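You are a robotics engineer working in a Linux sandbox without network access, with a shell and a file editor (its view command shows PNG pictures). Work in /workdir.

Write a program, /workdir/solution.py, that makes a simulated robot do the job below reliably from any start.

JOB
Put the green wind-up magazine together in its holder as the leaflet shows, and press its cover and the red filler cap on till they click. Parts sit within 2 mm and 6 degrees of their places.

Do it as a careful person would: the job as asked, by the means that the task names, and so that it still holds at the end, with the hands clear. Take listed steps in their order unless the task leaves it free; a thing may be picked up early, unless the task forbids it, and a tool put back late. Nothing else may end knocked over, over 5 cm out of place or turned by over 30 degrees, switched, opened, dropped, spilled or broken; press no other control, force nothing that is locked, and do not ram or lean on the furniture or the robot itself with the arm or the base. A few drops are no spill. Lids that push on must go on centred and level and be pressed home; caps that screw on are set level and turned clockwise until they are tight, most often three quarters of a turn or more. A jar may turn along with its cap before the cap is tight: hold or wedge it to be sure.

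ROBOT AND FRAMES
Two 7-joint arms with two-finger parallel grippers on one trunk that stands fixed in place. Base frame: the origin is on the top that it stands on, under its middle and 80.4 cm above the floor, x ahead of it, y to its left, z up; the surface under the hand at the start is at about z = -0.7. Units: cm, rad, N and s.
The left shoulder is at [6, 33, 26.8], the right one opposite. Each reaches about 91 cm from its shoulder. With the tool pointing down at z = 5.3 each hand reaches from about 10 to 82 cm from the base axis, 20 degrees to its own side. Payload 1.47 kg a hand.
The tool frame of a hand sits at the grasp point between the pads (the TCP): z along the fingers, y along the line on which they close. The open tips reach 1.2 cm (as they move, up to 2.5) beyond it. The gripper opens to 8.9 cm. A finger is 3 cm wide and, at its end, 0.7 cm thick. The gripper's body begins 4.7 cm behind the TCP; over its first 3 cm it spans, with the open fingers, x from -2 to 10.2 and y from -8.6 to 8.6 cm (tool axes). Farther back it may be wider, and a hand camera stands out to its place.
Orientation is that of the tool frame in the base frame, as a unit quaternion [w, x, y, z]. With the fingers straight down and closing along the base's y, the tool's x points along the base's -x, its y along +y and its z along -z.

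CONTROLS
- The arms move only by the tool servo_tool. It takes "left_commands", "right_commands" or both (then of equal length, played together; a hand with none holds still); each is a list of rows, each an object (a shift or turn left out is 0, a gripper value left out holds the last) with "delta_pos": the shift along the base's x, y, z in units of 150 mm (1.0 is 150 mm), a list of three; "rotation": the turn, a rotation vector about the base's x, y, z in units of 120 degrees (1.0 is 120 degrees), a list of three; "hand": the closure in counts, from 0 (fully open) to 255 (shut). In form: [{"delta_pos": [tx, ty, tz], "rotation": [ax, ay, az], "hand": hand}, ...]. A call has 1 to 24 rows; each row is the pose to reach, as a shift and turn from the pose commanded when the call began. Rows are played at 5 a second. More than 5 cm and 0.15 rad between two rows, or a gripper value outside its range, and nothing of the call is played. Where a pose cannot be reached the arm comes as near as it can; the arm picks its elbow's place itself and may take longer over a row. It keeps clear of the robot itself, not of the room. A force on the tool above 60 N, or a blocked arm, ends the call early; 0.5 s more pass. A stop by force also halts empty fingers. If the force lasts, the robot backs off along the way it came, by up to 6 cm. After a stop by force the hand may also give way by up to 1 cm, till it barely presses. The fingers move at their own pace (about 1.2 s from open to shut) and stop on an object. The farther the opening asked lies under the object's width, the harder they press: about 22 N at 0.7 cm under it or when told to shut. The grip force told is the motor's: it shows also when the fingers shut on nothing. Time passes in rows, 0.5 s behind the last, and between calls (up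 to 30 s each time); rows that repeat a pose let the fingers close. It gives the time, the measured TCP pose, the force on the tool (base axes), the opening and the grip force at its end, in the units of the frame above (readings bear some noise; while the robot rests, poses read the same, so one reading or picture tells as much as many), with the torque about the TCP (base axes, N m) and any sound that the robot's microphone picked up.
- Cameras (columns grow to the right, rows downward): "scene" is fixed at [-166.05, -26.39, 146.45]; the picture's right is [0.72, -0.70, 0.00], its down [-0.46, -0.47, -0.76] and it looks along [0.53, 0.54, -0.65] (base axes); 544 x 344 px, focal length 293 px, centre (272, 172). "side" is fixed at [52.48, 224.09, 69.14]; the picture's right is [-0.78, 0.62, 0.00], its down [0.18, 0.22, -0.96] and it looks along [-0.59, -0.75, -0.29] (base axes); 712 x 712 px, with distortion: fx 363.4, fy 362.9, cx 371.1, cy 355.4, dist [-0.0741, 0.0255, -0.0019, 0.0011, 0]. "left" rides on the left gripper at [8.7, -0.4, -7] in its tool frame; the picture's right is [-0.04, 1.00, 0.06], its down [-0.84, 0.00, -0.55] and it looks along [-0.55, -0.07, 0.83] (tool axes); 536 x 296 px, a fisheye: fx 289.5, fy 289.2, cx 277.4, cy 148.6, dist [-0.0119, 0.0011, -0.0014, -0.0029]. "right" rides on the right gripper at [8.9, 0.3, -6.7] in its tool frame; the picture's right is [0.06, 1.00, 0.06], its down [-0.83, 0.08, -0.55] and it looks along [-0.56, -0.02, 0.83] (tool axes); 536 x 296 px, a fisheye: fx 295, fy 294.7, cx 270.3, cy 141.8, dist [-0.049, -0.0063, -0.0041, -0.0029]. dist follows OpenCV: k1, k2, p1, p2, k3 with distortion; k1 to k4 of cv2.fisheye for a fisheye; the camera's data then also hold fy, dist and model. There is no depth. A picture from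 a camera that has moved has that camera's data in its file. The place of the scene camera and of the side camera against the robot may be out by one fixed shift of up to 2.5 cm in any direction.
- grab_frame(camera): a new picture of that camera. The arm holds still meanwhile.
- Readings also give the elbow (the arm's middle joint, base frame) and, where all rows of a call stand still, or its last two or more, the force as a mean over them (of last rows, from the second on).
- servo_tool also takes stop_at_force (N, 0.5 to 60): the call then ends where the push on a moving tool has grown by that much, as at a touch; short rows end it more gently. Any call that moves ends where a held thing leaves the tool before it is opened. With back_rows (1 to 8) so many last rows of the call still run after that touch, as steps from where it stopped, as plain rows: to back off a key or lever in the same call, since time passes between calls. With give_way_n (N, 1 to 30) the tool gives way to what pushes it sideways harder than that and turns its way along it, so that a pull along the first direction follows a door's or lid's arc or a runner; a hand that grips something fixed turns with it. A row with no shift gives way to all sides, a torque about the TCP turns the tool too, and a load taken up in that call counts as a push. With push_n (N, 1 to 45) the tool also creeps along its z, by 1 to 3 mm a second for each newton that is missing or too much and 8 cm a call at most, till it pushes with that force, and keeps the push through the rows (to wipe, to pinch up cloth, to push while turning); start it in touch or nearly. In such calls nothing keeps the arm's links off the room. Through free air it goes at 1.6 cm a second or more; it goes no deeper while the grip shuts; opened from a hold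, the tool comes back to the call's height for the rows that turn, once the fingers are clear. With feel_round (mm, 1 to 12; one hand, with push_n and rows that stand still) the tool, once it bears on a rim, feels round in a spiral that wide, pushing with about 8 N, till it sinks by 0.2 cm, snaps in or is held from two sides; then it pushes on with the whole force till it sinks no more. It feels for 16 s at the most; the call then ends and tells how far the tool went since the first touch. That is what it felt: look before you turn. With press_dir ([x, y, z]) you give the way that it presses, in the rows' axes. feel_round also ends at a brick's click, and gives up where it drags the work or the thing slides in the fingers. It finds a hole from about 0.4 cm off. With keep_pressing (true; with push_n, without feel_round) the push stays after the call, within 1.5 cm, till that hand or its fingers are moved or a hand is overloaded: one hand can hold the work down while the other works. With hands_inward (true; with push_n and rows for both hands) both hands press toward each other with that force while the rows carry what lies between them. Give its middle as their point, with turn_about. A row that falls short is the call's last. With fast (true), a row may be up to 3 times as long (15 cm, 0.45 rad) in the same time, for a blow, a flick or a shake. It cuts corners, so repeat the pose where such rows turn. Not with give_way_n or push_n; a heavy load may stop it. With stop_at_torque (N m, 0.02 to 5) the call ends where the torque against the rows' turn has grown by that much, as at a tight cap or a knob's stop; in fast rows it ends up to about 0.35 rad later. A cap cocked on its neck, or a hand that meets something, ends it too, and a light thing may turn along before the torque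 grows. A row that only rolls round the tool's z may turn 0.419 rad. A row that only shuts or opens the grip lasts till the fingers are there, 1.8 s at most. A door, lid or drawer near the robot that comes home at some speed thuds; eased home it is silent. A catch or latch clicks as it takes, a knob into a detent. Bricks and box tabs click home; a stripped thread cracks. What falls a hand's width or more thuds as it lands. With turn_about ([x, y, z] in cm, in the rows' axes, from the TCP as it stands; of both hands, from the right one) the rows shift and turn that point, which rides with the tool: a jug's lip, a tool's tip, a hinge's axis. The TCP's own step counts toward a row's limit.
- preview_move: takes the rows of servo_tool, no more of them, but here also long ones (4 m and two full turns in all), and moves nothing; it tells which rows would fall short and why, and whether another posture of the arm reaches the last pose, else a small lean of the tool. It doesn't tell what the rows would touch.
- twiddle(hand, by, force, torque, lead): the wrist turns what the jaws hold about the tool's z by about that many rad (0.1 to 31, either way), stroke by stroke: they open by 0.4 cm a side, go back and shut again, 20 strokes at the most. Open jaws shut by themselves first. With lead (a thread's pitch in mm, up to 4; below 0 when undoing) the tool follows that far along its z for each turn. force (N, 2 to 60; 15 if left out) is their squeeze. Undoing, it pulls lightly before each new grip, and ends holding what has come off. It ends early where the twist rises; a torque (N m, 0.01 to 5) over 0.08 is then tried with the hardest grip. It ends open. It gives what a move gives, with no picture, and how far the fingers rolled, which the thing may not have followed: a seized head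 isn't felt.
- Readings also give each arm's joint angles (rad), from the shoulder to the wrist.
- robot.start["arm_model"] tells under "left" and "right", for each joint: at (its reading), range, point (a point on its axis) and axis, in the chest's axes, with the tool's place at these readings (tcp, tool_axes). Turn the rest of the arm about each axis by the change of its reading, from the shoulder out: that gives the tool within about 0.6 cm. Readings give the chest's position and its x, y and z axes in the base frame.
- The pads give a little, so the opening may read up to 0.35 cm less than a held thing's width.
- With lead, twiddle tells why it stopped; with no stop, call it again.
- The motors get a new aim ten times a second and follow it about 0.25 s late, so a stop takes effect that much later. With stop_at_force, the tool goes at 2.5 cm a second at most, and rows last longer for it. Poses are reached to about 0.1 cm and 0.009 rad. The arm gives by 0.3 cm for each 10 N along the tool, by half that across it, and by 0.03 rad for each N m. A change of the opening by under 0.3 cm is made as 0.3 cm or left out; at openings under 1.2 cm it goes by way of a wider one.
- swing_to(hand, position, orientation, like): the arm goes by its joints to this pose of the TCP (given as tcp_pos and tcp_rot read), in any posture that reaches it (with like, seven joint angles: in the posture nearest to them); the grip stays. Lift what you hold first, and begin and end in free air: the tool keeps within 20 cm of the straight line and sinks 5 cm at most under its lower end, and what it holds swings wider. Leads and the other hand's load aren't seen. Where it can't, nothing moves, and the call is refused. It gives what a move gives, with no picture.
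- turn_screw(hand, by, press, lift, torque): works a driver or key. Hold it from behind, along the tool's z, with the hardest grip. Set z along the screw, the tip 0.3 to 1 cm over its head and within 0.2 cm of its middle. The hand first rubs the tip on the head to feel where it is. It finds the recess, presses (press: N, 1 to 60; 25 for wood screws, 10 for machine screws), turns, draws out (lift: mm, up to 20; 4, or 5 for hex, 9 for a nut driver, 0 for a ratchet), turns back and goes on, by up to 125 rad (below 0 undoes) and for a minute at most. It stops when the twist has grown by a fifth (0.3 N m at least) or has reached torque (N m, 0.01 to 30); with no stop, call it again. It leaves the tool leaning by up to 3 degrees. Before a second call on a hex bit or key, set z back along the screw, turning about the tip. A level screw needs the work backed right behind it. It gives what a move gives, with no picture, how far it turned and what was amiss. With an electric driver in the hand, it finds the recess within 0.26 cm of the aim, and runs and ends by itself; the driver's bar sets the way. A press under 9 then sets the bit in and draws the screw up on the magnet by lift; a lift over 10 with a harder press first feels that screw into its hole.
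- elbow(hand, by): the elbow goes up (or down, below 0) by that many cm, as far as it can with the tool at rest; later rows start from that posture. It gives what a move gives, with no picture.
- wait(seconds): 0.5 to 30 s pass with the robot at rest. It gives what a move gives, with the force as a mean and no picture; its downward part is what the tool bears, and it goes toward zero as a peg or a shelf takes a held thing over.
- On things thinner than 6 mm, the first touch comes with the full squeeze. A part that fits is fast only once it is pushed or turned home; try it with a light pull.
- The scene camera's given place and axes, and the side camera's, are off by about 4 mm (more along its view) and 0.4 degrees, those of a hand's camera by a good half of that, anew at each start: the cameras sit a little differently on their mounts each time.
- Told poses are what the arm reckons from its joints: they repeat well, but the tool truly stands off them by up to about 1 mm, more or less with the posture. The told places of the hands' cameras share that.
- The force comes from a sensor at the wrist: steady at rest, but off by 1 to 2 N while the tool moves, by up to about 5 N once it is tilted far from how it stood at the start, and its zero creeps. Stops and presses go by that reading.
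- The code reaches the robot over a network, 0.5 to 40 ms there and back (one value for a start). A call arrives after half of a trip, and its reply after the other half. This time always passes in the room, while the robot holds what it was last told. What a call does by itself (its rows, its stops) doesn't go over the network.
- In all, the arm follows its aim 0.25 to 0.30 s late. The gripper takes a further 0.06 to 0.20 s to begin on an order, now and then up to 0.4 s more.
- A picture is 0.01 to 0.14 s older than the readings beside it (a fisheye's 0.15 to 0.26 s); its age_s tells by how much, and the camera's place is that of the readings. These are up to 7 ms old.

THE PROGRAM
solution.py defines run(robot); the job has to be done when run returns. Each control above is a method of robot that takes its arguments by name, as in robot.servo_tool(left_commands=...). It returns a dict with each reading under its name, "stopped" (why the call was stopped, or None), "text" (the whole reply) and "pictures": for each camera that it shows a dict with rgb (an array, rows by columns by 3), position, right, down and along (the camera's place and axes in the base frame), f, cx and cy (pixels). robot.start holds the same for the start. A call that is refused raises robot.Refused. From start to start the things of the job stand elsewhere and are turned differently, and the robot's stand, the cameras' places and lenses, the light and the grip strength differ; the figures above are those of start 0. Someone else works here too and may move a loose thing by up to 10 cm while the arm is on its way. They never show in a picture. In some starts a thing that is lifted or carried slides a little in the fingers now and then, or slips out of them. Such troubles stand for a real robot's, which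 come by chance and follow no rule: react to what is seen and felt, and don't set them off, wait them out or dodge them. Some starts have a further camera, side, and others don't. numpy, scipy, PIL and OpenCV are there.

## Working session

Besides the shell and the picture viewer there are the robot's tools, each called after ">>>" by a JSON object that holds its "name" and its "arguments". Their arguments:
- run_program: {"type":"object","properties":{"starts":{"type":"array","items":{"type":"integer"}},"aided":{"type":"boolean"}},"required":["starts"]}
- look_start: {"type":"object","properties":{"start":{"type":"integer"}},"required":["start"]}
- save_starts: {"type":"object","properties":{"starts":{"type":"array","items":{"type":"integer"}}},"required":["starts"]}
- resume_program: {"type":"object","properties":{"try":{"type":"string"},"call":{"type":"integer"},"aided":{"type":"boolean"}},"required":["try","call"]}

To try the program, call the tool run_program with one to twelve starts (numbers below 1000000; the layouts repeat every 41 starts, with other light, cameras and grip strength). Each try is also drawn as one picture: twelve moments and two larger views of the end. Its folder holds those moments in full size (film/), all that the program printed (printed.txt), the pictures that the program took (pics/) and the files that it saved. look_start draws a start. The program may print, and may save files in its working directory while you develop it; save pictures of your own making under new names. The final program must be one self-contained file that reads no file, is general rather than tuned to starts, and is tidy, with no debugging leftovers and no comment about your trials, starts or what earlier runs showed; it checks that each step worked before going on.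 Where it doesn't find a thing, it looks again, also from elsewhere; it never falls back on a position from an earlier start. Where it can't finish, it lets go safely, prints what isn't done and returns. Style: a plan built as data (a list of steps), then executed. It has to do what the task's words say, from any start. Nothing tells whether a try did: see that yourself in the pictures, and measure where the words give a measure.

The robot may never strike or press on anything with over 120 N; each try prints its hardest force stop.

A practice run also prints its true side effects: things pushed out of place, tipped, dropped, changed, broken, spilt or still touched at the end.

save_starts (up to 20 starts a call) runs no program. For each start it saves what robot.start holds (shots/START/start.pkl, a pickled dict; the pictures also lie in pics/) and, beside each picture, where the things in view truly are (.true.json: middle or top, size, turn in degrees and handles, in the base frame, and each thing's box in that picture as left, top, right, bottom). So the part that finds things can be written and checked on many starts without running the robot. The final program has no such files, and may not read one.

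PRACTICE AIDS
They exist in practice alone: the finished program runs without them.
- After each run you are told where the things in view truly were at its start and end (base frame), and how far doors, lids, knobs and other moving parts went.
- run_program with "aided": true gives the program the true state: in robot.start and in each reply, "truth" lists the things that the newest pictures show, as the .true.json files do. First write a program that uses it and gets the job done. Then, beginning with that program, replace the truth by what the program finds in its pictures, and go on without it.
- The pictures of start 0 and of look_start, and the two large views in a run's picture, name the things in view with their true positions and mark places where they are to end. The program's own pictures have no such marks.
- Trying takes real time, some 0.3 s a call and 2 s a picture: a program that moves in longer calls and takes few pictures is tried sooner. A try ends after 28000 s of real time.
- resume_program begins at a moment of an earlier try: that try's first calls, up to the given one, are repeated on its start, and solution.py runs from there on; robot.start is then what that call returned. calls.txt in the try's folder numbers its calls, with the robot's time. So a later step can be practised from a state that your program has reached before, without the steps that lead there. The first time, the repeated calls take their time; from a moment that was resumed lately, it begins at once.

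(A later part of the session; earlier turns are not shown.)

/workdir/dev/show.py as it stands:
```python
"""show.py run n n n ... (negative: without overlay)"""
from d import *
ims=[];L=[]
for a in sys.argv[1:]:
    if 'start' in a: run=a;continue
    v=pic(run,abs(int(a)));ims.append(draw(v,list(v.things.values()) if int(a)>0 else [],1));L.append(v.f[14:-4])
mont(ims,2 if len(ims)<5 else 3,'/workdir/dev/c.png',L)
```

>>> {"name": "run_program", "arguments": {"starts": [258,264,269,271,272,284,285,286,267,274,282,246], "aided": true}}

```text
start 258: the program ran to its end; ended at 800 s after 492 calls; force stops 0; side effects: none; picture: runs/024_start258/film.png
truly, at the start (base frame, cm): winding wheel middle [38.2, 18.6, 0.5], turned 136.0 degrees; spring drum middle [39.6, 52.4, 0.5], turned -85.0 degrees; idler gear middle [14.8, 51.9, 0.5], turned -2.0 degrees; feed gear middle [46.3, 43.8, 0.5], turned -176.0 degrees; orange feed tube middle [24.5, 40.3, 0.5], turned 174.0 degrees; ballast weight middle [49.3, 53.2, 0.5], turned -168.0 degrees; green magazine cover middle [43.3, 6.0, 0.4], turned -73.0 degrees; red filler cap middle [31.1, 47.2, 0.4], turned 141.0 degrees; pen pot middle [63.7, 6.2, 4.7], turned -118.0 degrees; brass thumb nut middle [29.2, -13.4, 4.7], turned -95.0 degrees; black clamp nut middle [10.1, 90.8, 0.7], turned -65.0 degrees; black crank middle [28.9, -21.1, 5.4], turned -95.0 degrees; wooden roof middle [27.2, 76.2, 1.8], turned -25.0 degrees; green magazine shell middle [33.7, 33.8, 1.5], turned -95.0 degrees; grey loader cover middle [29.0, -19.9, 3.5], turned -95.0 degrees; loader leaflet middle [64.0, -23.0, 12.8], turned -95.0 degrees
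truly, at the end (base frame, cm): spring drum middle [34.0, 37.3, 1.7], turned -105.0 degrees; orange feed tube middle [35.0, 27.9, 1.7], turned -95.0 degrees; ballast weight middle [32.4, 28.5, 1.7], turned 85.0 degrees; green magazine cover middle [33.7, 33.8, 2.3], turned -95.0 degrees; red filler cap middle [33.1, 28.7, 3.5], turned 106.0 degrees
The magazine is assembled.

start 264: the program ran to its end; ended at 720 s after 450 calls; force stops 0; side effects: none; picture: runs/024_start264/film.png
truly, at the start (base frame, cm): winding wheel middle [33.0, -13.9, 0.0], turned -159.0 degrees; spring drum middle [37.8, -15.2, 0.0], turned -45.0 degrees; idler gear middle [14.1, 7.4, 0.0], turned -80.0 degrees; feed gear middle [37.6, 4.0, 0.0], turned 112.0 degrees; orange feed tube middle [46.5, 14.2, 0.0], turned 54.0 degrees; ballast weight middle [39.1, 38.3, 0.0], turned -144.0 degrees; green magazine cover middle [11.6, -9.8, -0.1], turned -68.0 degrees; magazine leaflet middle [60.8, 9.7, 11.9], turned -85.0 degrees; green magazine shell middle [27.1, 7.3, 0.9], turned -84.0 degrees; brass thumb nut middle [31.3, -36.4, 4.1], turned -84.0 degrees; black crank middle [32.5, -43.9, 4.7], turned -84.0 degrees; grey loader cover middle [32.4, -42.7, 3.0], turned -84.0 degrees; loader leaflet middle [67.4, -39.1, 11.9], turned -84.0 degrees; blue loader body middle [32.4, -43.3, 2.5], turned -84.0 degrees; brass thumb nut middle [32.7, -49.1, 4.1], turned -84.0 degrees
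truly, at the end (base frame, cm): orange feed tube middle [29.4, 1.8, 1.2], turned -84.0 degrees; ballast weight middle [26.9, 2.0, 1.2], turned 96.0 degrees; green magazine cover middle [27.1, 7.4, 1.7], turned -84.0 degrees; red filler cap middle [27.5, 2.4, 2.9], turned -134.0 degrees
The magazine is assembled.

start 269: the program ran to its end; ended at 864 s after 525 calls; force stops 0; side effects: none; picture: runs/024_start269/film.png
truly, at the start (base frame, cm): winding wheel middle [38.6, -1.4, 0.8], turned -82.0 degrees; spring drum middle [41.5, 16.2, 0.8], turned 152.0 degrees; idler gear middle [16.9, 26.1, 0.8], turned 17.0 degrees; feed gear middle [28.9, -23.0, 0.8], turned -105.0 degrees; orange feed tube middle [41.6, 30.4, 0.8], turned -41.0 degrees; ballast weight middle [22.9, 27.8, 0.8], turned 87.0 degrees; green magazine cover middle [13.9, 6.4, 0.7], turned -88.0 degrees; red filler cap middle [41.2, 24.6, 0.7], turned 96.0 degrees; magazine leaflet middle [64.3, 3.2, 14.9], turned -90.0 degrees; yellow pellet bottle middle [40.0, -16.4, 7.0], turned 99.0 degrees; green magazine shell middle [26.3, 8.2, 1.9], turned -89.0 degrees; wooden roof middle [8.5, 49.2, 2.0], turned -6.0 degrees; target rail middle [12.9, 69.0, 0.6], turned -14.0 degrees; pen pot middle [42.1, -33.6, 5.0], turned 153.0 degrees
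truly, at the end (base frame, cm): winding wheel middle [26.2, 15.9, 2.2], turned -38.0 degrees; spring drum middle [26.2, 11.9, 2.2], turned 136.0 degrees; idler gear middle [25.1, 9.0, 2.2], turned -117.0 degrees; feed gear middle [26.4, 6.8, 2.2], turned 30.0 degrees; orange feed tube middle [28.4, 1.9, 2.2], turned -89.0 degrees; ballast weight middle [25.6, 2.3, 2.2], turned 91.0 degrees; green magazine cover middle [26.4, 8.2, 2.8], turned -89.0 degrees; red filler cap middle [26.3, 2.6, 4.1], turned 97.0 degrees
The magazine is assembled.

start 271: the program ran to its end; ended at 1099 s after 667 calls; force stops 0; side effects: none; picture: runs/024_start271/film.png
truly, at the start (base frame, cm): winding wheel middle [24.3, 22.0, 0.7], turned 180.0 degrees; spring drum middle [39.8, 17.5, 0.7], turned 28.0 degrees; idler gear middle [31.6, 35.8, 0.7], turned -11.0 degrees; feed gear middle [23.6, 26.4, 0.7], turned 84.0 degrees; orange feed tube middle [41.6, 13.1, 0.7], turned -171.0 degrees; ballast weight middle [11.3, 8.6, 0.8], turned -121.0 degrees; green magazine cover middle [40.9, -0.9, 0.6], turned -73.0 degrees; red filler cap middle [23.8, 1.9, 0.6], turned -159.0 degrees; magazine leaflet middle [60.1, 9.4, 12.8], turned -80.0 degrees; green magazine shell middle [30.0, 9.7, 1.7], turned -87.0 degrees; yellow pellet bottle middle [68.4, 43.0, 7.0], turned 19.0 degrees; wooden roof middle [11.8, 49.0, 2.1], turned -4.0 degrees; target rail middle [14.9, 70.2, 0.7], turned 8.0 degrees; gallery leaflet middle [47.6, 88.7, 12.8], turned -133.0 degrees
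truly, at the end (base frame, cm): winding wheel middle [29.7, 16.6, 1.9], turned 168.0 degrees; spring drum middle [29.8, 13.0, 1.9], turned 31.0 degrees; idler gear middle [28.8, 10.3, 1.9], turned -26.0 degrees; feed gear middle [30.0, 8.4, 1.9], turned 84.0 degrees; orange feed tube middle [31.9, 4.0, 1.9], turned -88.0 degrees; ballast weight middle [29.4, 4.3, 1.9], turned -87.0 degrees; green magazine cover middle [30.0, 9.7, 2.5], turned -87.0 degrees; red filler cap middle [30.0, 4.7, 3.6], turned 113.0 degrees
The magazine is assembled.

start 272: the program ran to its end; ended at 852 s after 535 calls; force stops 0; side effects: none; picture: runs/024_start272/film.png
truly, at the start (base frame, cm): winding wheel middle [24.2, 8.4, 0.6], turned 67.0 degrees; spring drum middle [53.4, 14.7, 0.6], turned 172.0 degrees; idler gear middle [52.4, 41.6, 0.6], turned -70.0 degrees; feed gear middle [55.1, 30.2, 0.6], turned 75.0 degrees; orange feed tube middle [46.5, 30.0, 0.6], turned 168.0 degrees; ballast weight middle [48.0, -6.4, 0.6], turned 6.0 degrees; green magazine cover middle [43.1, 15.3, 0.4], turned -97.0 degrees; red filler cap middle [32.4, 34.7, 0.4], turned 35.0 degrees; green magazine shell middle [33.5, 14.2, 1.7], turned -94.0 degrees; magazine leaflet middle [70.7, 15.2, 12.9], turned -97.0 degrees; pen pot middle [33.6, -14.7, 4.8], turned -44.0 degrees; wooden roof middle [21.5, 58.5, 1.7], turned 9.0 degrees; target rail middle [26.6, 75.2, 0.3], turned -4.0 degrees
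truly, at the end (base frame, cm): spring drum middle [33.7, 17.9, 2.0], turned -47.0 degrees; idler gear middle [32.4, 15.1, 2.0], turned -120.0 degrees; feed gear middle [33.4, 12.8, 2.0], turned -81.0 degrees; orange feed tube middle [34.9, 7.8, 2.0], turned -94.0 degrees; ballast weight middle [32.2, 8.4, 2.0], turned 86.0 degrees; green magazine cover middle [33.5, 14.2, 2.6], turned -94.0 degrees; red filler cap middle [32.9, 8.7, 4.1], turned -14.0 degrees
The magazine is assembled.

start 284: the program ran to its end; ended at 917 s after 548 calls; force stops 0; side effects: none; picture: runs/024_start284/film.png
truly, at the start (base frame, cm): winding wheel middle [45.3, 3.5, 0.6], turned 144.0 degrees; spring drum middle [44.0, 17.4, 0.6], turned 35.0 degrees; idler gear middle [13.4, 0.4, 0.6], turned 121.0 degrees; feed gear middle [25.1, 15.5, 0.6], turned -124.0 degrees; orange feed tube middle [40.3, -10.5, 0.6], turned -76.0 degrees; ballast weight middle [34.4, -25.5, 0.6], turned 133.0 degrees; green magazine cover middle [36.5, 4.4, 0.5], turned -90.0 degrees; red filler cap middle [21.6, -9.9, 0.5], turned -84.0 degrees; yellow pellet bottle middle [33.9, 28.7, 6.8], turned -10.0 degrees; green magazine shell middle [27.2, 1.9, 1.7], turned -87.0 degrees; pen pot middle [48.0, 37.1, 4.8], turned -32.0 degrees; magazine leaflet middle [63.2, 3.9, 12.7], turned -87.0 degrees
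truly, at the end (base frame, cm): winding wheel middle [26.8, 9.6, 1.9], turned 175.0 degrees; spring drum middle [27.1, 5.7, 1.9], turned -98.0 degrees; idler gear middle [26.0, 2.7, 1.9], turned 93.0 degrees; feed gear middle [27.3, 0.5, 1.9], turned -104.0 degrees; orange feed tube middle [29.5, -4.3, 1.9], turned -87.0 degrees; ballast weight middle [26.7, -4.0, 1.9], turned 93.0 degrees; green magazine cover middle [27.3, 1.9, 2.6], turned -87.0 degrees; red filler cap middle [27.4, -3.7, 3.9], turned 160.0 degrees; yellow pellet bottle middle [33.9, 28.7, 6.8], turned -10.0 degrees; green magazine shell middle [27.3, 1.9, 1.7], turned -87.0 degrees; wooden roof middle [12.6, 48.3, 1.7], turned 6.0 degrees; pen pot middle [48.0, 37.1, 4.8], turned -32.0 degrees
The magazine is assembled.

start 285: the program ran to its end; ended at 722 s after 458 calls; force stops 0; side effects: none; picture: runs/024_start285/film.png
truly, at the start (base frame, cm): winding wheel middle [30.8, -0.4, 0.2], turned -142.0 degrees; spring drum middle [31.6, 22.8, 0.2], turned 47.0 degrees; idler gear middle [23.6, 23.3, 0.2], turned 15.0 degrees; feed gear middle [36.3, 14.0, 0.2], turned -108.0 degrees; orange feed tube middle [30.0, -10.5, 0.2], turned -99.0 degrees; ballast weight middle [38.1, 31.9, 0.2], turned 50.0 degrees; green magazine cover middle [40.4, -0.6, 0.0], turned 82.0 degrees; red filler cap middle [16.0, 4.3, 0.0], turned 96.0 degrees; magazine leaflet middle [59.8, 8.7, 13.8], turned -90.0 degrees; green magazine shell middle [23.4, 8.6, 1.2], turned -90.0 degrees; brass thumb nut middle [23.1, -40.4, 4.6], turned -90.0 degrees; loader leaflet middle [60.0, -47.2, 13.8], turned -90.0 degrees
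truly, at the end (base frame, cm): spring drum middle [23.4, 12.4, 1.4], turned 46.0 degrees; orange feed tube middle [25.2, 2.5, 1.4], turned -90.0 degrees; ballast weight middle [22.5, 2.9, 1.4], turned -90.0 degrees; green magazine cover middle [23.4, 8.7, 2.0], turned -90.0 degrees; red filler cap middle [23.2, 3.2, 3.3], turned 26.0 degrees
The magazine is assembled.

start 286: the program ran to its end; ended at 811 s after 504 calls; force stops 0; side effects: none; picture: runs/024_start286/film.png
truly, at the start (base frame, cm): winding wheel middle [46.4, 12.7, 0.6], turned -153.0 degrees; spring drum middle [32.1, 20.0, 0.6], turned -13.0 degrees; idler gear middle [26.8, -18.2, 0.6], turned 95.0 degrees; feed gear middle [36.6, 3.1, 0.6], turned -81.0 degrees; orange feed tube middle [15.3, -12.1, 0.6], turned 59.0 degrees; ballast weight middle [16.6, 4.6, 0.6], turned -100.0 degrees; green magazine cover middle [22.6, 31.3, 0.4], turned 173.0 degrees; red filler cap middle [13.7, 16.6, 0.4], turned -115.0 degrees; yellow pellet bottle middle [44.2, -7.7, 6.9], turned 124.0 degrees; magazine leaflet middle [65.1, -0.4, 14.3], turned -88.0 degrees; green magazine shell middle [28.5, -0.6, 1.5], turned -87.0 degrees; pen pot middle [52.7, 38.1, 4.8], turned 59.0 degrees
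truly, at the end (base frame, cm): winding wheel middle [28.0, 7.0, 1.7], turned -132.0 degrees; spring drum middle [28.2, 3.2, 1.7], turned -24.0 degrees; idler gear middle [27.2, 0.3, 1.7], turned 59.0 degrees; feed gear middle [28.5, -1.9, 1.7], turned -57.0 degrees; orange feed tube middle [30.6, -6.6, 1.7], turned -87.0 degrees; ballast weight middle [27.9, -6.3, 1.7], turned -87.0 degrees; green magazine cover middle [28.4, -0.5, 2.3], turned -87.0 degrees; red filler cap middle [28.6, -6.0, 3.5], turned 158.0 degrees
The magazine is assembled.

start 267: the program ran to its end; ended at 728 s after 457 calls; force stops 0; side effects: none; picture: runs/024_start267/film.png
truly, at the start (base frame, cm): winding wheel middle [21.2, 2.6, 0.3], turned 164.0 degrees; spring drum middle [17.0, 10.0, 0.3], turned -51.0 degrees; idler gear middle [47.0, 1.9, 0.3], turned 87.0 degrees; feed gear middle [50.6, 8.6, 0.3], turned -5.0 degrees; orange feed tube middle [35.8, 23.9, 0.3], turned -47.0 degrees; ballast weight middle [29.8, 23.1, 0.3], turned -89.0 degrees; green magazine cover middle [40.6, -3.4, 0.2], turned -93.0 degrees; red filler cap middle [44.4, 29.7, 0.2], turned 12.0 degrees; magazine leaflet middle [66.2, 2.6, 14.1], turned -93.0 degrees; pen pot middle [36.8, -28.2, 4.6], turned -10.0 degrees; green magazine shell middle [30.0, 2.0, 1.3], turned -93.0 degrees
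truly, at the end (base frame, cm): winding wheel middle [30.4, 9.5, 1.6], turned 162.0 degrees; spring drum middle [30.2, 5.7, 1.6], turned 171.0 degrees; feed gear middle [29.9, 0.7, 1.6], turned 82.0 degrees; orange feed tube middle [31.5, -4.2, 1.6], turned -93.0 degrees; ballast weight middle [28.8, -3.6, 1.6], turned -92.0 degrees; green magazine cover middle [30.0, 2.1, 2.2], turned -93.0 degrees; red filler cap middle [29.5, -3.4, 3.4], turned -36.0 degrees
The magazine is assembled.

start 274: the program ran to its end; ended at 826 s after 512 calls; force stops 0; side effects: none; picture: runs/024_start274/film.png
truly, at the start (base frame, cm): winding wheel middle [15.7, 1.5, 0.5], turned 128.0 degrees; spring drum middle [20.7, 42.5, 0.5], turned -9.0 degrees; idler gear middle [12.1, 22.1, 0.5], turned -18.0 degrees; feed gear middle [31.9, 11.6, 0.5], turned 56.0 degrees; orange feed tube middle [26.2, -7.8, 0.5], turned -14.0 degrees; ballast weight middle [25.1, 36.3, 0.5], turned 89.0 degrees; green magazine cover middle [41.2, 7.1, 0.4], turned -90.0 degrees; red filler cap middle [19.9, 23.1, 0.3], turned 139.0 degrees; magazine leaflet middle [54.9, 13.8, 12.3], turned -87.0 degrees; green magazine shell middle [23.6, 9.7, 1.4], turned -86.0 degrees; brass thumb nut middle [26.1, -36.1, 4.6], turned -86.0 degrees; loader leaflet middle [58.0, -40.4, 12.3], turned -86.0 degrees
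truly, at the end (base frame, cm): winding wheel middle [23.1, 16.5, 1.6], turned 133.0 degrees; spring drum middle [23.3, 13.0, 1.6], turned -141.0 degrees; idler gear middle [22.4, 10.3, 1.6], turned 99.0 degrees; feed gear middle [23.6, 8.4, 1.6], turned 66.0 degrees; orange feed tube middle [25.6, 4.1, 1.6], turned -86.0 degrees; ballast weight middle [23.1, 4.3, 1.6], turned 94.0 degrees; green magazine cover middle [23.6, 9.7, 2.2], turned -86.0 degrees; red filler cap middle [23.7, 4.7, 3.4], turned -38.0 degrees
The magazine is assembled.

start 282: the program ran to its end; ended at 691 s after 450 calls; force stops 0; side effects: none; picture: runs/024_start282/film.png
truly, at the start (base frame, cm): winding wheel middle [35.0, -18.2, -0.1], turned -162.0 degrees; spring drum middle [54.0, 18.4, -0.1], turned 6.0 degrees; idler gear middle [46.1, 27.3, -0.1], turned -146.0 degrees; feed gear middle [21.3, 5.8, -0.1], turned -141.0 degrees; orange feed tube middle [13.6, 8.0, -0.1], turned -71.0 degrees; ballast weight middle [22.2, -0.4, -0.1], turned -67.0 degrees; green magazine cover middle [43.0, 9.8, -0.2], turned -95.0 degrees; red filler cap middle [48.1, -5.7, -0.2], turned 170.0 degrees; magazine leaflet middle [68.0, -2.6, 13.5], turned -96.0 degrees; pen pot middle [31.0, 30.6, 4.3], turned 1.0 degrees; green magazine shell middle [31.4, 3.6, 0.9], turned -95.0 degrees; brass thumb nut middle [27.1, -43.8, 4.2], turned -95.0 degrees
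truly, at the end (base frame, cm): winding wheel middle [32.0, 10.8, 1.2], turned -137.0 degrees; orange feed tube middle [32.7, -2.5, 1.2], turned -95.0 degrees; ballast weight middle [30.1, -1.9, 1.2], turned -95.0 degrees; green magazine cover middle [31.4, 3.6, 1.8], turned -95.0 degrees; red filler cap middle [30.8, -1.7, 3.0], turned 165.0 degrees
The magazine is assembled.

start 246: the program ran to its end; ended at 758 s after 468 calls; force stops 0; side effects: none; picture: runs/024_start246/film.png
truly, at the start (base frame, cm): winding wheel middle [22.8, 42.6, 0.3], turned 41.0 degrees; spring drum middle [42.0, -11.4, 0.3], turned 115.0 degrees; idler gear middle [15.8, 14.8, 0.3], turned -50.0 degrees; feed gear middle [18.0, 22.6, 0.3], turned -149.0 degrees; orange feed tube middle [33.7, -20.6, 0.3], turned -168.0 degrees; ballast weight middle [28.0, 26.7, 0.3], turned -146.0 degrees; green magazine cover middle [43.5, 10.9, 0.1], turned -63.0 degrees; red filler cap middle [29.6, -5.3, 0.1], turned -64.0 degrees; magazine leaflet middle [65.5, 4.7, 13.7], turned -92.0 degrees; green magazine shell middle [28.9, 9.5, 1.3], turned -94.0 degrees; wooden roof middle [20.1, 55.5, 1.3], turned -14.0 degrees
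truly, at the end (base frame, cm): winding wheel middle [29.4, 16.8, 1.5], turned -80.0 degrees; spring drum middle [29.2, 13.1, 1.5], turned 141.0 degrees; idler gear middle [27.8, 10.4, 1.5], turned -52.0 degrees; feed gear middle [28.9, 8.2, 1.5], turned 101.0 degrees; orange feed tube middle [30.4, 3.4, 1.5], turned -93.0 degrees; ballast weight middle [27.7, 4.0, 1.5], turned -93.0 degrees; green magazine cover middle [29.0, 9.5, 2.1], turned -93.0 degrees; red filler cap middle [28.4, 4.3, 3.3], turned -53.0 degrees
The magazine is assembled.
```

```bash
cd /workdir; python dev/rep.py 024 | cut -c1-330; cat dev/rep.py | head -30; ls runs/024_start271 | grep -v pkl
```

```text
246(L0) calls 468 t 757.9 cpu 43 MB 252 relays 2 ref 0 | on+0.39x2 on+0.44 The magazine is assembled.
258(L12) calls 491 t 800.5 cpu 57 MB 245 relays 3 ref 1 | on+0.30 on+0.43 cover does not sit in its place. The magazine is assembled.
264(L18) calls 450 t 720.4 cpu 34 MB 251 relays 1 ref 0 | The magazine is assembled.
267(L21) calls 457 t 728.3 cpu 39 MB 252 relays 1 ref 0 | drum is not where it was seen. in+0.22 The magazine is assembled.
269(L23) calls 522 t 863.8 cpu 72 MB 255 relays 4 ref 3 | idler is not where it was seen. re is no way to carry idler . The magazine is assembled.
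271(L25) calls 665 t 1099.2 cpu 108 MB 257 relays 4 ref 2 | SLIPx3 tube is not in fingers.x2 re is no way to carry tube. ballast is not in fingers. on+0.66 slide0.35 on+0.35 The magazine is assembled.
272(L26) calls 535 t 852.5 cpu 66 MB 256 relays 2 ref 0 | SLIPx2 feed is not in fingers.x2 on+0.48 on+0.54 on+0.53 in+0.21 The magazine is assembled.
274(L28) calls 511 t 825.7 cpu 45 MB 251 relays 3 ref 1 | feed+1.63 on+0.57 slide0.60 The magazine is assembled.
282(L36) calls 450 t 691.2 cpu 41 MB 257 relays 0 ref 0 | tube+0.68 SLIP cap is not in fingers. The magazine is assembled.
284(L38) calls 548 t 917.5 cpu 104 MB 274 relays 1 ref 0 | wheel is not where it was seen. cover was not found.x2 The magazine is assembled.
285(L39) calls 458 t 722.2 cpu 32 MB 252 relays 1 ref 0 | wheel is not where it was seen. The magazine is assembled.
286(L40) calls 504 t 810.5 cpu 52 MB 252 relays 1 ref 0 | SLIP feed is not in fingers. slide0.20 The magazine is assembled.
"""rep.py 016 : compact summary of the logs of a run"""
import sys,glob,re,collections
for f in sorted(glob.glob(f'/workdir/runs/{sys.argv[1]}_*/log.txt'),key=lambda f:int(f.split('start')[1].split('/')[0])%41):
    L=open(f).read().splitlines();s=int(f.split('start')[1].split('/')[0]);out=[];step=''
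    for l in L:
        if l.startswith('====='): step=l.replace(' gear','').split()[-2][:6]
        if l.startswith('PRINT'): out.append(re.sub(r'\b(the|green magazine|orange feed|red filler|spring|winding|weight|gear) ?','',l.split(': ',1)[-1] if 'Trying' in l else l[6:60]))
        if 'left the tool' in l: out.append('SLIP')
        if l.startswith('allow_for'): out.append('slide'+l.split()[1])
        if l.startswith('lower insert') and float(l.split()[2])>.2: out.append('%s+%s'%(step,l.split()[2]))
        if l.startswith('RESULT true'):
            e=[float(x) for x in l.split()[2].split(',')]
            if (e[0]**2+e[1]**2)**.5>.17 or 'TILT' in l: out.append(step+l[11:])
        if 'Traceback' in l: out.append('CRASH '+L[-2])
    c=collections.Counter(out)
    print(f'{s}(L{s%41})',L[-1][4:] if L[-1].startswith('END') else '?','relays',sum('seat=False' in l for l in L),'ref',sum('REFUSED' in l for l in L),'|',' '.join(k+('x%d'%n if n>1 else '') for k,n in c.items()))
calls.txt
film
film.png
log.txt
pics
printed.txt
refused.p
solution.py
```

View /workdir/runs/024_start271/film.png

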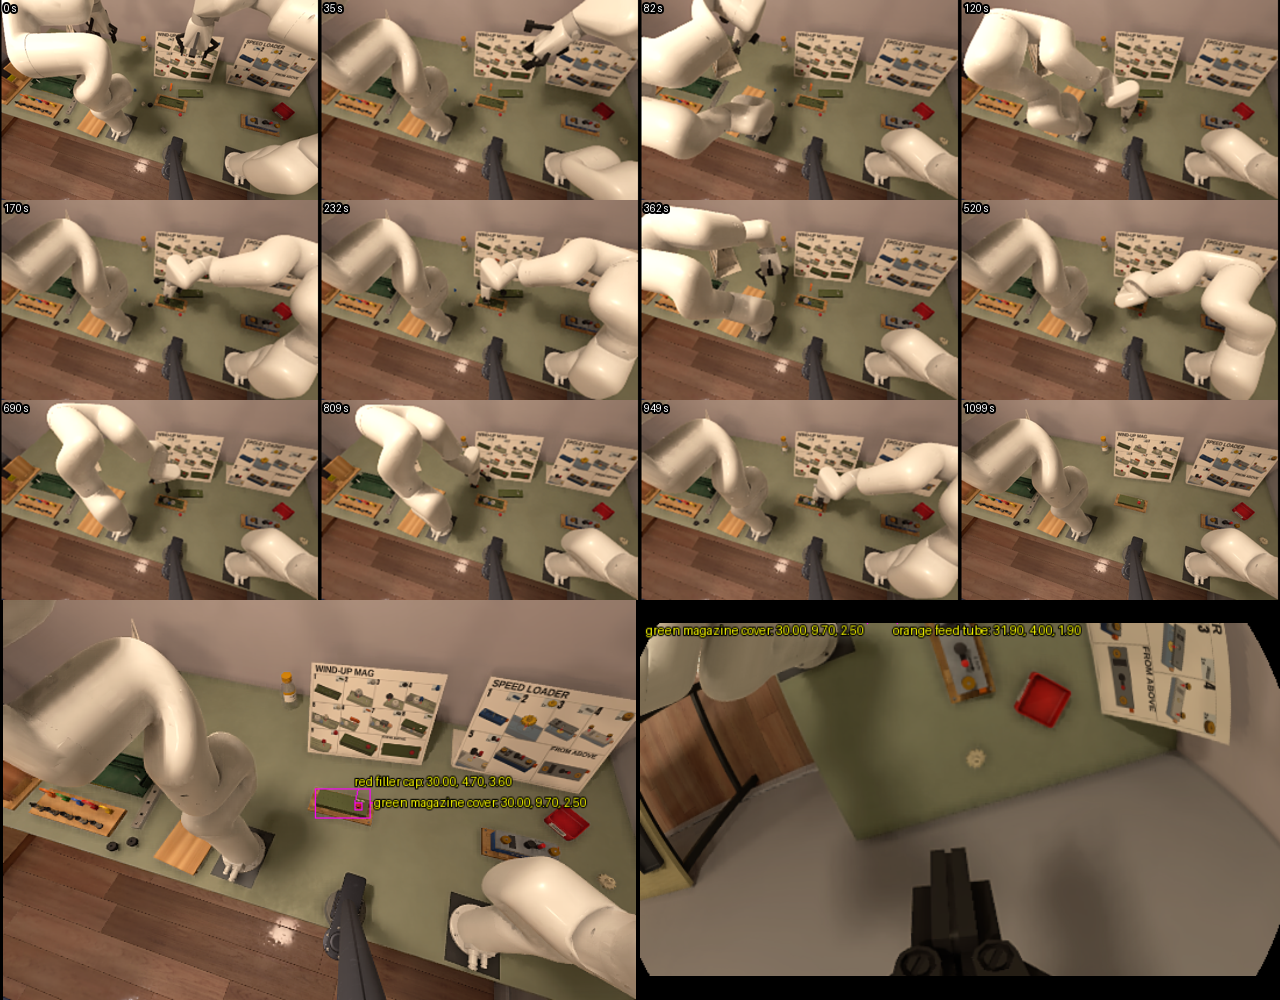

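```bash
cd /workdir && grep -B14 -A3 "cover does not sit" runs/024_start258/log.txt | cut -c1-150; echo; grep -E "cover" runs/024_start284/log.txt | grep -v " pic " | cut -c1-140 | head -20; echo; grep -B6 -A1 "no way to carry" runs/024_start269/log.txt runs/024_start271/log.txt -h | cut -c1-230
```

```text
  #361 t566.1 servo l [33.53, 33.79, 4.85] F [0.0, 0.1, 0.1] w 5.74 27.3  
  #362 t567.0 servo l [33.59, 33.72, 4.84] F [0.0, -0.1, -0.1] w 5.74 27.4  
  #363 t569.0 servo l [33.61, 33.62, 4.16] F [0.1, -0.1, 0.4] w 5.74 27.7 {'stop_at_force': 3.5} {'stopped': "stopped in row 7 (left hand): the force 
lower insert 0.03 xy [-0.059 -0.051] (0.0s)
  #364 t570.5 servo l [33.61, 33.63, 4.16] F [0.1, 0.0, 0.4] w 6.36 0.0  
  #365 t571.9 servo l [33.59, 33.68, 6.26] F [-0.1, -0.1, 0.1] w 6.36 0.0  
  #366 t572.8 servo l [33.59, 33.94, 7.84] F [0.0, 0.2, 0.2] w 6.36 0.1  
  #367 t575.0 servo l [33.6, 33.94, 7.83] F [0.1, 0.1, 0.3] w 0.0 22.4  
  #368 t578.9 servo l [33.69, 33.95, 5.73] F [0.1, 0.1, 0.7] w 0.0 22.7 {'stop_at_force': 3.5} {'stopped': "stopped in row 17 (left hand): the force o
lower touch 0.07 xy [0.008 0.074] (0.0s)
  #369 t581.1 servo l [33.66, 33.92, 11.69] F [-0.1, 0.3, 0.2] w 8.88 0.1  
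  #371 pic 067_cover
sight_holder [-0.046  0.054  0.001 -0.001] (0.0s)
support check_seated green magazine cover 0.75 true 0.03,-0.03,-0.18 yaw -0 TILT 1 (0.0s)
PRINT Trying to lay the cover on: the green magazine cover does not sit in its place.
  #372 t583.9 swing l [37.72, 31.55, 15.63] F [0.0, 0.0, 0.2] w 8.88 0.1  
  #373 t585.3 swing l [37.81, 35.62, 19.48] F [-0.2, 0.2, 0.3] w 8.88 0.0  
  #375 pic 068_cover

find_part green magazine cover [0.33] true 0.31,0.16,-0.40 yaw -179 (3.0s)
===== lay the cover on #318
find_part green magazine cover [0.15] true -0.24,0.54,-0.07 yaw -179 (0.2s)
find_part green magazine cover [0.15] true -0.24,0.54,-0.07 yaw -179 (0.4s)
PRINT Trying to lay the cover on: the green magazine cover was not found.
find_part green magazine cover [0.43] true -0.14,-0.25,-0.07 yaw -179 (1.2s)
find_part green magazine cover [0.32] true -0.14,-0.25,-0.07 yaw -179 (0.2s)
find_part green magazine cover [0.14] true -0.38,0.54,-0.07 yaw -179 (0.3s)
support merit green magazine cover 0.32 true 0.10,-0.01,-0.06 yaw 179 (0.0s)
support merit green magazine cover 0.58 true 0.01,0.00,-0.01 yaw 180 (0.0s)
support merit green magazine cover 0.40 true 0.09,-0.02,-0.06 yaw -1 (0.0s)
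support merit green magazine cover 0.64 true 0.01,0.00,-0.00 yaw -0 (0.0s)
best_move green magazine cover right seat=False room 0.8 pitch -0.48  (1.4s)
support sight_part green magazine cover 0.39 true 0.00,-0.02,-0.01 yaw -0 (0.0s)
support sight_part green magazine cover 0.53 true 0.01,0.02,-0.02 yaw -0 (0.0s)
find_part green magazine cover [0.41] true 0.03,0.04,-0.07 yaw -0 (0.2s)
find_part green magazine cover [0.15] true 0.36,-0.14,-0.07 yaw 180 (0.4s)
PRINT Trying to lay the cover on: the green magazine cover was not found.
find_part green magazine cover [0.38] true -0.18,0.42,-0.07 yaw 180 (1.0s)
find_part green magazine cover [0.04] true -0.79,0.34,-0.07 yaw -176 (0.2s)

  #188 t316.1 servo r [20.04, 30.23, 4.91] F [0.6, -0.5, 0.5] w 2.96 0.0 {'stop_at_force': 6} 
  #189 t319.6 servo r [19.24, 30.71, 3.12] F [0.6, -0.4, 0.5] w 2.96 0.0 {'stop_at_force': 3.5} 
lower pick 0.00 xy [-0.012  0.028] (0.0s)
  #190 t321.2 servo r [19.24, 30.71, 3.13] F [0.5, -0.5, 1.0] w 1.51 27.8  
  #191 t323.0 servo r [19.31, 30.69, 7.58] F [0.5, -0.4, 0.4] w 1.51 28.1  
REFUSED swing_to it found no way there; nothing moved
PRINT Trying to seat the idler gear: there is no way to carry the idler gear.
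route right [17. 28.  8.] room 1.3 n1 (0.0s)
--
  #321 t507.6 servo r [38.08, 12.11, 2.63] F [-0.2, 0.4, 0.0] w 7.07 0.1 {'stop_at_force': 3.5} 
lower pick -0.02 xy [ 0.029 -0.03 ] (0.0s)
  #322 t509.4 servo r [38.07, 12.12, 2.64] F [-0.3, 0.2, 0.1] w 5.7 27.1  
  #323 t510.9 servo r [38.04, 12.08, 6.61] F [0.0, 0.6, -0.2] w 5.7 27.3  
  #324 t511.9 swing r [38.02, 12.12, 11.53] F [0.1, 0.0, -0.5] w 5.7 27.1  
REFUSED swing_to it found no way there; nothing moved
PRINT Trying to seat the orange feed tube: there is no way to carry the orange feed tube.
  #325 t513.3 swing r [38.1, 12.13, 6.52] F [0.4, 0.1, -0.7] w 5.7 27.8  
```

```bash
cd /workdir && sed -n 28,142p src/g_find.py; grep -n "cover" runs/024_start284/log.txt | grep -B1 find_part | grep -v "^--" | awk '{printf "%s ", ($0~/pic/)?$NF:$5} END{print ""}'; grep -B32 "cover does not sit" runs/024_start258/log.txt | grep -E "lower|inhand|sight_h|measure_g"| cut -c1-150
```

```text
def off_colour(colours, shape):
    return np.abs(colours - colours.clip(*np.array(shape.colour).T)) @ (2, 1.5, 1)


def in_holder(holder):
    shell = Thing(SHELL, holder.position)
    shell.state = holder.state
    return shell


class Overview:
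    """A view from high above the bench, with the pixels that show the bare top."""
    SPAN = 36  # how far to either side of the camera it is searched

    def __init__(self, view, robot_spheres):
        self.view = view
        view.blot_out(robot_spheres)
        colours = np.log(cv2.GaussianBlur(view.image, (0, 0), 1.2) + 0.1)
        slope = np.linalg.norm(np.gradient(colours, axis=(0, 1)), axis=(0, 3))
        smooth = ndimage.binary_erosion(slope < 0.025 + 2.5 * np.percentile(slope, 25), iterations=2, border_value=1)
        lit = smooth & (view.image.mean(2) > 0.25)
        middle = lit & (view.open > 0)
        middle[:, :120] = middle[:, -120:] = False
        colours = cv2.GaussianBlur(np.log(view.image + 0.03) @ OPPONENTS, (0, 0), 2.3)
        self.colour = np.median(colours[middle if middle.any() else ...].reshape(-1, 3), axis=0)
        self.chroma = np.linalg.norm((colours - self.colour)[..., :2], axis=2)
        patches = ndimage.label(lit & (self.chroma < 0.15))[0]
        areas = np.bincount(patches.ravel(), weights=patches.ravel() > 0)
        self.bare = ndimage.binary_dilation(areas[patches] > 0.2 * areas.max(), iterations=3).astype(np.uint8)

    def shows(self, points):
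        return self.view.sees(points) & np.all(abs(points - self.view.eye)[:, :2] < self.SPAN - 3, axis=1)

    def colours_at(self, points):
        """Log red/green, green/blue and brightness, less those of the bench."""
        return np.log(sample(cv2.blur(self.view.image, (5, 5)), self.view.project(points)) + 0.03) @ OPPONENTS - self.colour

    def from_above(self, height, cell):
        """A level grid under the camera, and on it: what is seen, colours, edges and the share of bare bench near by."""
        grid = ground_grid(self.view.eye, self.SPAN, cell, height)
        pixels, seen = self.view.project(grid), self.view.sees(grid)
        image = sample(self.view.image, pixels)
        field = cv2.GaussianBlur(edge_field(image, seen if seen.any() else ...), (0, 0), 0.6) * seen[..., None]
        bare, weight = (cv2.blur(mask.astype(np.float32), (36, 36))
                        for mask in (sample(self.bare, pixels) * seen, seen))
        return grid, seen, np.log(image + 0.03) @ OPPONENTS - self.colour, field, bare / (weight + 1e-3)

    def spot_holder(self, level):
        """Looks for a green oblong in a frame of wood."""
        cell = 0.4
        grid, seen, colours, _, _ = self.from_above(level + 1.2, cell)
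        red, yellow = colours[..., 0].clip(-0.3, 0.35) * seen, (colours @ (0.3, 1, 0)).clip(0, 0.3) * seen
        best, holder = 0.11, None
        for yaw in np.radians(np.arange(-180, 0, 3)):
            inside, frame = frame_kernel(yaw, cell, (8.3, 2.8)), frame_kernel(yaw, cell, (10.6, 4.4), (8.7, 3.1))
            outside = frame_kernel(yaw, cell, (12.5, 6.2), (11.3, 5.0))
            score = np.minimum(cv2.filter2D(red, -1, frame) - cv2.filter2D(red, -1, inside),
                               1.5 * (cv2.filter2D(yellow, -1, inside) - cv2.filter2D(yellow, -1, outside)))
            score *= cv2.filter2D(yellow, -1, frame) > 0.14
            if score.max() > best:
                best, holder = score.max(), Thing(HOLDER, grid.reshape(-1, 3)[score.argmax()] - 0.3 * UP, yaw)
        if holder:
            fit([self.view], [holder, in_holder(holder)], holder.free(2, X, Y) + holder.free(0.1, YAW, SCALE),
                (8, 6, 4, 3), tinted=True)
        return holder

    def spot_part(self, like):
        """The best few places that show the outline and colour of a part which lies as high as `like`."""
        shape, body = like.shape, like.shape.solids[0]
        cell = 0.4 if shape is COVER else 0.2
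        solids = shape.solids[:2] if shape.turns == ROUND else [body]
        yaws = [0.0] if shape.turns == ROUND else np.arange(0, np.pi, 1.5 * cell / body.high[0])
        scores = 0
        for solid in solids[::-1]:
            grid, seen, colours, field, bare = self.from_above(round(like.world(solid.high)[2], 1), cell)
            outline = solid.edges(500 * UP, 0.5 * cell)
            scores += np.array([outline_score(field, outline, yaw, like.state[SCALE] / cell) for yaw in yaws])
        colours = cv2.GaussianBlur(colours, (0, 0), 0.5 * body.high[1] / cell)
        setting = bare.clip(0, 0.35) - 0.35 - off_colour(colours, shape)
        merit = (scores.max(0) / len(solids) + setting) * seen
        peaks = np.argwhere((merit == ndimage.maximum_filter(merit, 15)) & (merit > 0.15))
        return [(merit[i, j], setting[i, j],
                 Thing(shape, np.r_[grid[i, j, :2], like.state[Z]], yaws[scores[:, i, j].argmax()], like.size))
                for i, j in sorted(peaks, key=lambda peak: -merit[tuple(peak)])[:12]]


def find_part(overviews, like, others, doubt):
    """The part at the place, not taken by another thing, that the pictures bear out best, with its merit.

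    `doubt(place)` counts against a place; from 1 on it rules the place out. If `like` was clearly seen, its place is favoured.
    """
    spots = sorted((spot for overview in overviews for spot in overview.spot_part(like)), key=lambda spot: -spot[0])
    if like.merit > CLEAR:
        spots.insert(0, (like.merit, 0.15, like))
    tried = []
    for _, setting, part in spots:
        if len(tried) >= (10 if any(merit > CLEAR for merit, _ in tried) else 40):
            break
        if doubt(part.position) >= 1 or any(other.covers(part.position) for other in others):
            continue
        if any(np.linalg.norm(part.position - thing.position) < 0.35 for _, thing in tried if thing is not like):
            continue
        supports = []
        for view in (overview.view for overview in overviews):
            if view.sees(part.position[None] + UP).all():
                trial = part.moved_to(part.pose)
                measure([view], trial, others, (3, 2, 1.5))
                supports.append(support([view], trial, others))
        supports = sorted(supports)[len(supports) // 3:]
        tried.append((setting - doubt(part.position) + sum(supports) / (len(supports) + 0.25), part))
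    return max(tried, key=lambda entry: entry[0], default=(0.0, None))


[0.33] 061_cover [0.15] 062_cover [0.15] 071_cover [0.43] 072_cover [0.32] 073_cover [0.14] 080_cover [0.41] 081_cover [0.15] 088_cover [0.38] 089_cover [0.04] 090_cover [0.11] 
measure_grip [-0.022  0.02   0.012] w 0.03 (0.0s)
 inhand true -0.00,-0.04,-0.04 yaw -0
sight_holder [-0.002 -0.054 -0.002  0.   ] (0.0s)
lower insert 0.30 xy [0.012 0.019] (0.0s)
 inhand true 0.07,-0.01,0.03 yaw -0
lower insert 0.43 xy [ 0.042 -0.008] (0.0s)
lower insert 0.03 xy [-0.059 -0.051] (0.0s)
lower touch 0.07 xy [0.008 0.074] (0.0s)
sight_holder [-0.046  0.054  0.001 -0.001] (0.0s)
```

```bash
cd /workdir/dev && python show.py 024_start284 -61 -62 -89 -90; sed -n 24,172p ../src/d_fit.py
```

```text
class View:
    """A picture of a hand camera, with the pose of the hand that took it."""

    def __init__(self, picture, tool, opening, mount_error):
        self.picture, self.tool, self.opening, self.mount_error = picture, tool, opening, mount_error
        self.camera = Pose(np.array(picture["position"], float),
                           np.array([picture["right"], picture["down"], picture["along"]], float).T)
        colours = np.asarray(picture["rgb"], np.float32)
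        self.image = cv2.GaussianBlur(colours / colours.mean(), (0, 0), 0.6)
        self.field = edge_field(self.image)
        self.open = np.pad(np.ones(np.subtract(colours.shape[:2], 10), np.uint8), 5)  # the pixels that count

    @property
    def eye(self):
        return self.camera.world(self.mount_error[:3])

    @cached_property
    def crisp_field(self):
        """The edge field for a coarse search, with the broad slopes of shadows taken out."""
        field = self.field * self.open[..., None]
        return cv2.GaussianBlur(field, (0, 0), 1.2) - 0.8 * cv2.GaussianBlur(field, (0, 0), 4)

    def project(self, points):
        lens = self.picture
        ray = (points - self.eye) @ (self.camera.axes @ turn(self.mount_error[3:]))
        off_axis = np.hypot(ray[..., 0], ray[..., 1]) + 1e-9
        angle = np.minimum(np.arctan2(off_axis, ray[..., 2]), 1.3)
        spread = angle * np.polyval([*lens["dist"][3::-1], 1], angle ** 2) / off_axis
        return ray[..., :2] * spread[..., None] * (lens["f"], lens["fy"]) + (lens["cx"], lens["cy"])

    def blot_out(self, spheres):
        for *centre, radius in spheres:
            away = centre - self.eye
            ring = COMPASS @ np.linalg.svd(away[None])[2][1:]
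            rays = unit(away) * np.sqrt(max(away @ away - radius ** 2, 1)) + radius * ring
            if (unit(rays) @ self.camera.axes[:, 2]).max() > 0.5:
                cv2.fillPoly(self.open, [self.project(self.eye + rays).astype(np.int32)], 0)

    def sees(self, points):
        """Which points are in the picture and not behind the fingers."""
        seen = sample(self.open, self.project(points), cv2.INTER_NEAREST) > 0
        seen &= unit(points - self.eye) @ self.camera.axes[:, 2] > 0.55
        points, eye = self.tool.local(points), self.tool.local(self.eye)
        half, end = self.opening / 2, tip_reach(self.opening)
        for side in (-1, 1):
            seen &= ~Box((-1.5, 1.5), (side * half, side * (half + 1.1)), (end - 5, end)).hides(points, eye, 0.2)
        return seen & ~Box((-1.5, 1.5), (-9, 9), (-15, end - 4.5)).hides(points, eye, 0.2)

    def visible_edges(self, thing, around):
        edges = thing.edges(self.eye)
        points = thing.world(edges[:, 0])
        seen = self.sees(points) & ~thing.hides(points, self.eye)
        for other in around:
            if other is not thing:
                seen &= ~other.hides(points, self.eye, -0.015 if other.shape in (HOLDER, SHELL) else 0.1)
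        return edges[seen]

    def trace(self, thing, edges):
        """The pixels of the edges, and what the edge field should read there."""
        pixels, ahead = (self.project(thing.world(edges[:, 0] + step * edges[:, 1])) for step in (0, 0.01))
        return pixels, across_field(ahead - pixels)

    def match(self, thing, edges, reach, tinted):
        """Searches across each edge; gives the pixels found, the directions searched and weights."""
        pixels, ahead, outside = self.project(thing.world(edges[:, :1] + edges * [[0], [0.01], [0.01]])).swapaxes(0, 1)
        along = unit(ahead - pixels)
        across = along[:, ::-1] * (1, -1)
        across *= np.where(((outside - pixels) * across).sum(1) < 0, -1, 1)[:, None]
        steps = np.arange(-reach - 1.5, reach + 1.6, 0.5)
        lines = pixels[:, None] + steps[:, None] * across[:, None]
        colours = np.mean([sample(self.image, lines + side * along[:, None], cv2.INTER_CUBIC)
                           for side in (-1.2, 0, 1.2)], axis=0)
        if tinted:
            tint = ndimage.gaussian_filter1d(np.log(colours.clip(0) + 0.03) @ thing.shape.tint, 1.5, axis=1)
            slope = (tint[:, :-2] - tint[:, 2:]).clip(0)
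        else:
            level = np.linalg.norm(colours.mean(1), axis=1, keepdims=True) + 0.1
            slope = np.linalg.norm(colours[:, 2:] - colours[:, :-2], axis=2) / level
        steps, triples = steps[2:-2], np.array([slope[:, :-2], slope[:, 1:-1], slope[:, 2:]])
        peaks = triples[1] * (triples.argmax(0) == 1) * np.exp(-(steps / reach) ** 2)
        best = peaks.argmax(1)
        before, peak, after = triples[:, np.arange(len(best)), best]
        offset = steps[best] + (0.25 * (after - before) / (2 * peak - before - after + 1e-9)).clip(-0.25, 0.25)
        return pixels + offset[:, None] * across, across, peaks.any(1) * peak ** 2 / (peak ** 2 + 0.05 ** 2)


def fit(views, things, unknowns, reaches, around=(), tinted=False):
    """Adjusts the unknowns (array, index, doubt) till the things' edges lie on those in the pictures.

    `reaches` are the search widths of the rounds in pixels. Gives the share of the edges that agree.
    """
    def values():
        return np.array([array[index] for array, index, _ in unknowns])

    def misses():
        return np.concatenate([((view.project(thing.world(points)) - pixels) * across).sum(1)
                               for view, thing, points, pixels, across, _ in matches])

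    first, trust = values(), np.array([doubt for _, _, doubt in unknowns]) ** -2.0
    for reach in reaches:
        matches = []
        for view, thing in product(views, things):
            edges = view.visible_edges(thing, {*things, *around})
            edges = edges[edges[:, 2].any(1)] if tinted else edges
            if len(edges):
                matches.append((view, thing, edges[:, 0], *view.match(thing, edges, reach, tinted)))
        if not matches:
            return 0.0
        strength, miss, slopes = np.concatenate([match[-1] for match in matches]), misses(), []
        for array, index, _ in unknowns:
            array[index] += 1e-5
            slopes.append((misses() - miss) / 1e-5)
            array[index] -= 1e-5
        slopes, step = np.array(slopes), np.zeros(len(unknowns))
        for _ in range(8):
            weighted = slopes * strength / (1 + ((miss + step @ slopes) / (0.3 * reach)) ** 2) ** 2
            step = -np.linalg.solve(weighted @ slopes.T + np.diag(trust), weighted @ miss + (values() - first) * trust)
        for (array, index, _), change in zip(unknowns, step):
            array[index] += change
    return float(np.mean(strength * (np.abs(miss + step @ slopes) < 0.7)))


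def support(views, thing, around):
    """How well the pictures' edges run along the thing's: up to 1, and about 0 where it is not."""
    votes = [np.zeros(5)]
    for view in views:
        edges = view.visible_edges(thing, around)
        if len(edges):
            pixels, across = view.trace(thing, edges)
            votes.append((sample(view.field, pixels) * across).sum(1))
    return float(np.concatenate(votes).mean())


def measure(views, part, around, reaches=(12, 8, 5, 3, 2, 1.5)):
    """Refines the place of a part that lies level at about the height it is given."""
    unknowns = part.free(1, X, Y) + part.free(0.03, Z) + part.free(0.2, YAW) * (part.shape.turns < ROUND)
    if part.shape.tint and len(reaches) > 3:
        fit(views, [part], unknowns, reaches[:-2], around, tinted=True)
        reaches = reaches[-3:]
    fit(views, [part], unknowns, reaches, around)


def refine(views, part, around):
    """Measures a part from several first guesses, since its upper and lower edges may be taken for each other."""
    along = np.cross(views[-1].tool.axes[:, 1], UP)
    trials = [part.moved_to(part.pose.shifted(shift * along)) for shift in (0, -0.2, 0.2, -0.4, 0.4)]
    for trial in trials:
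        measure(views, trial, around, (3, 2, 1.5))
    part.state[:] = max(trials, key=lambda trial: support(views, trial, around)).state
```

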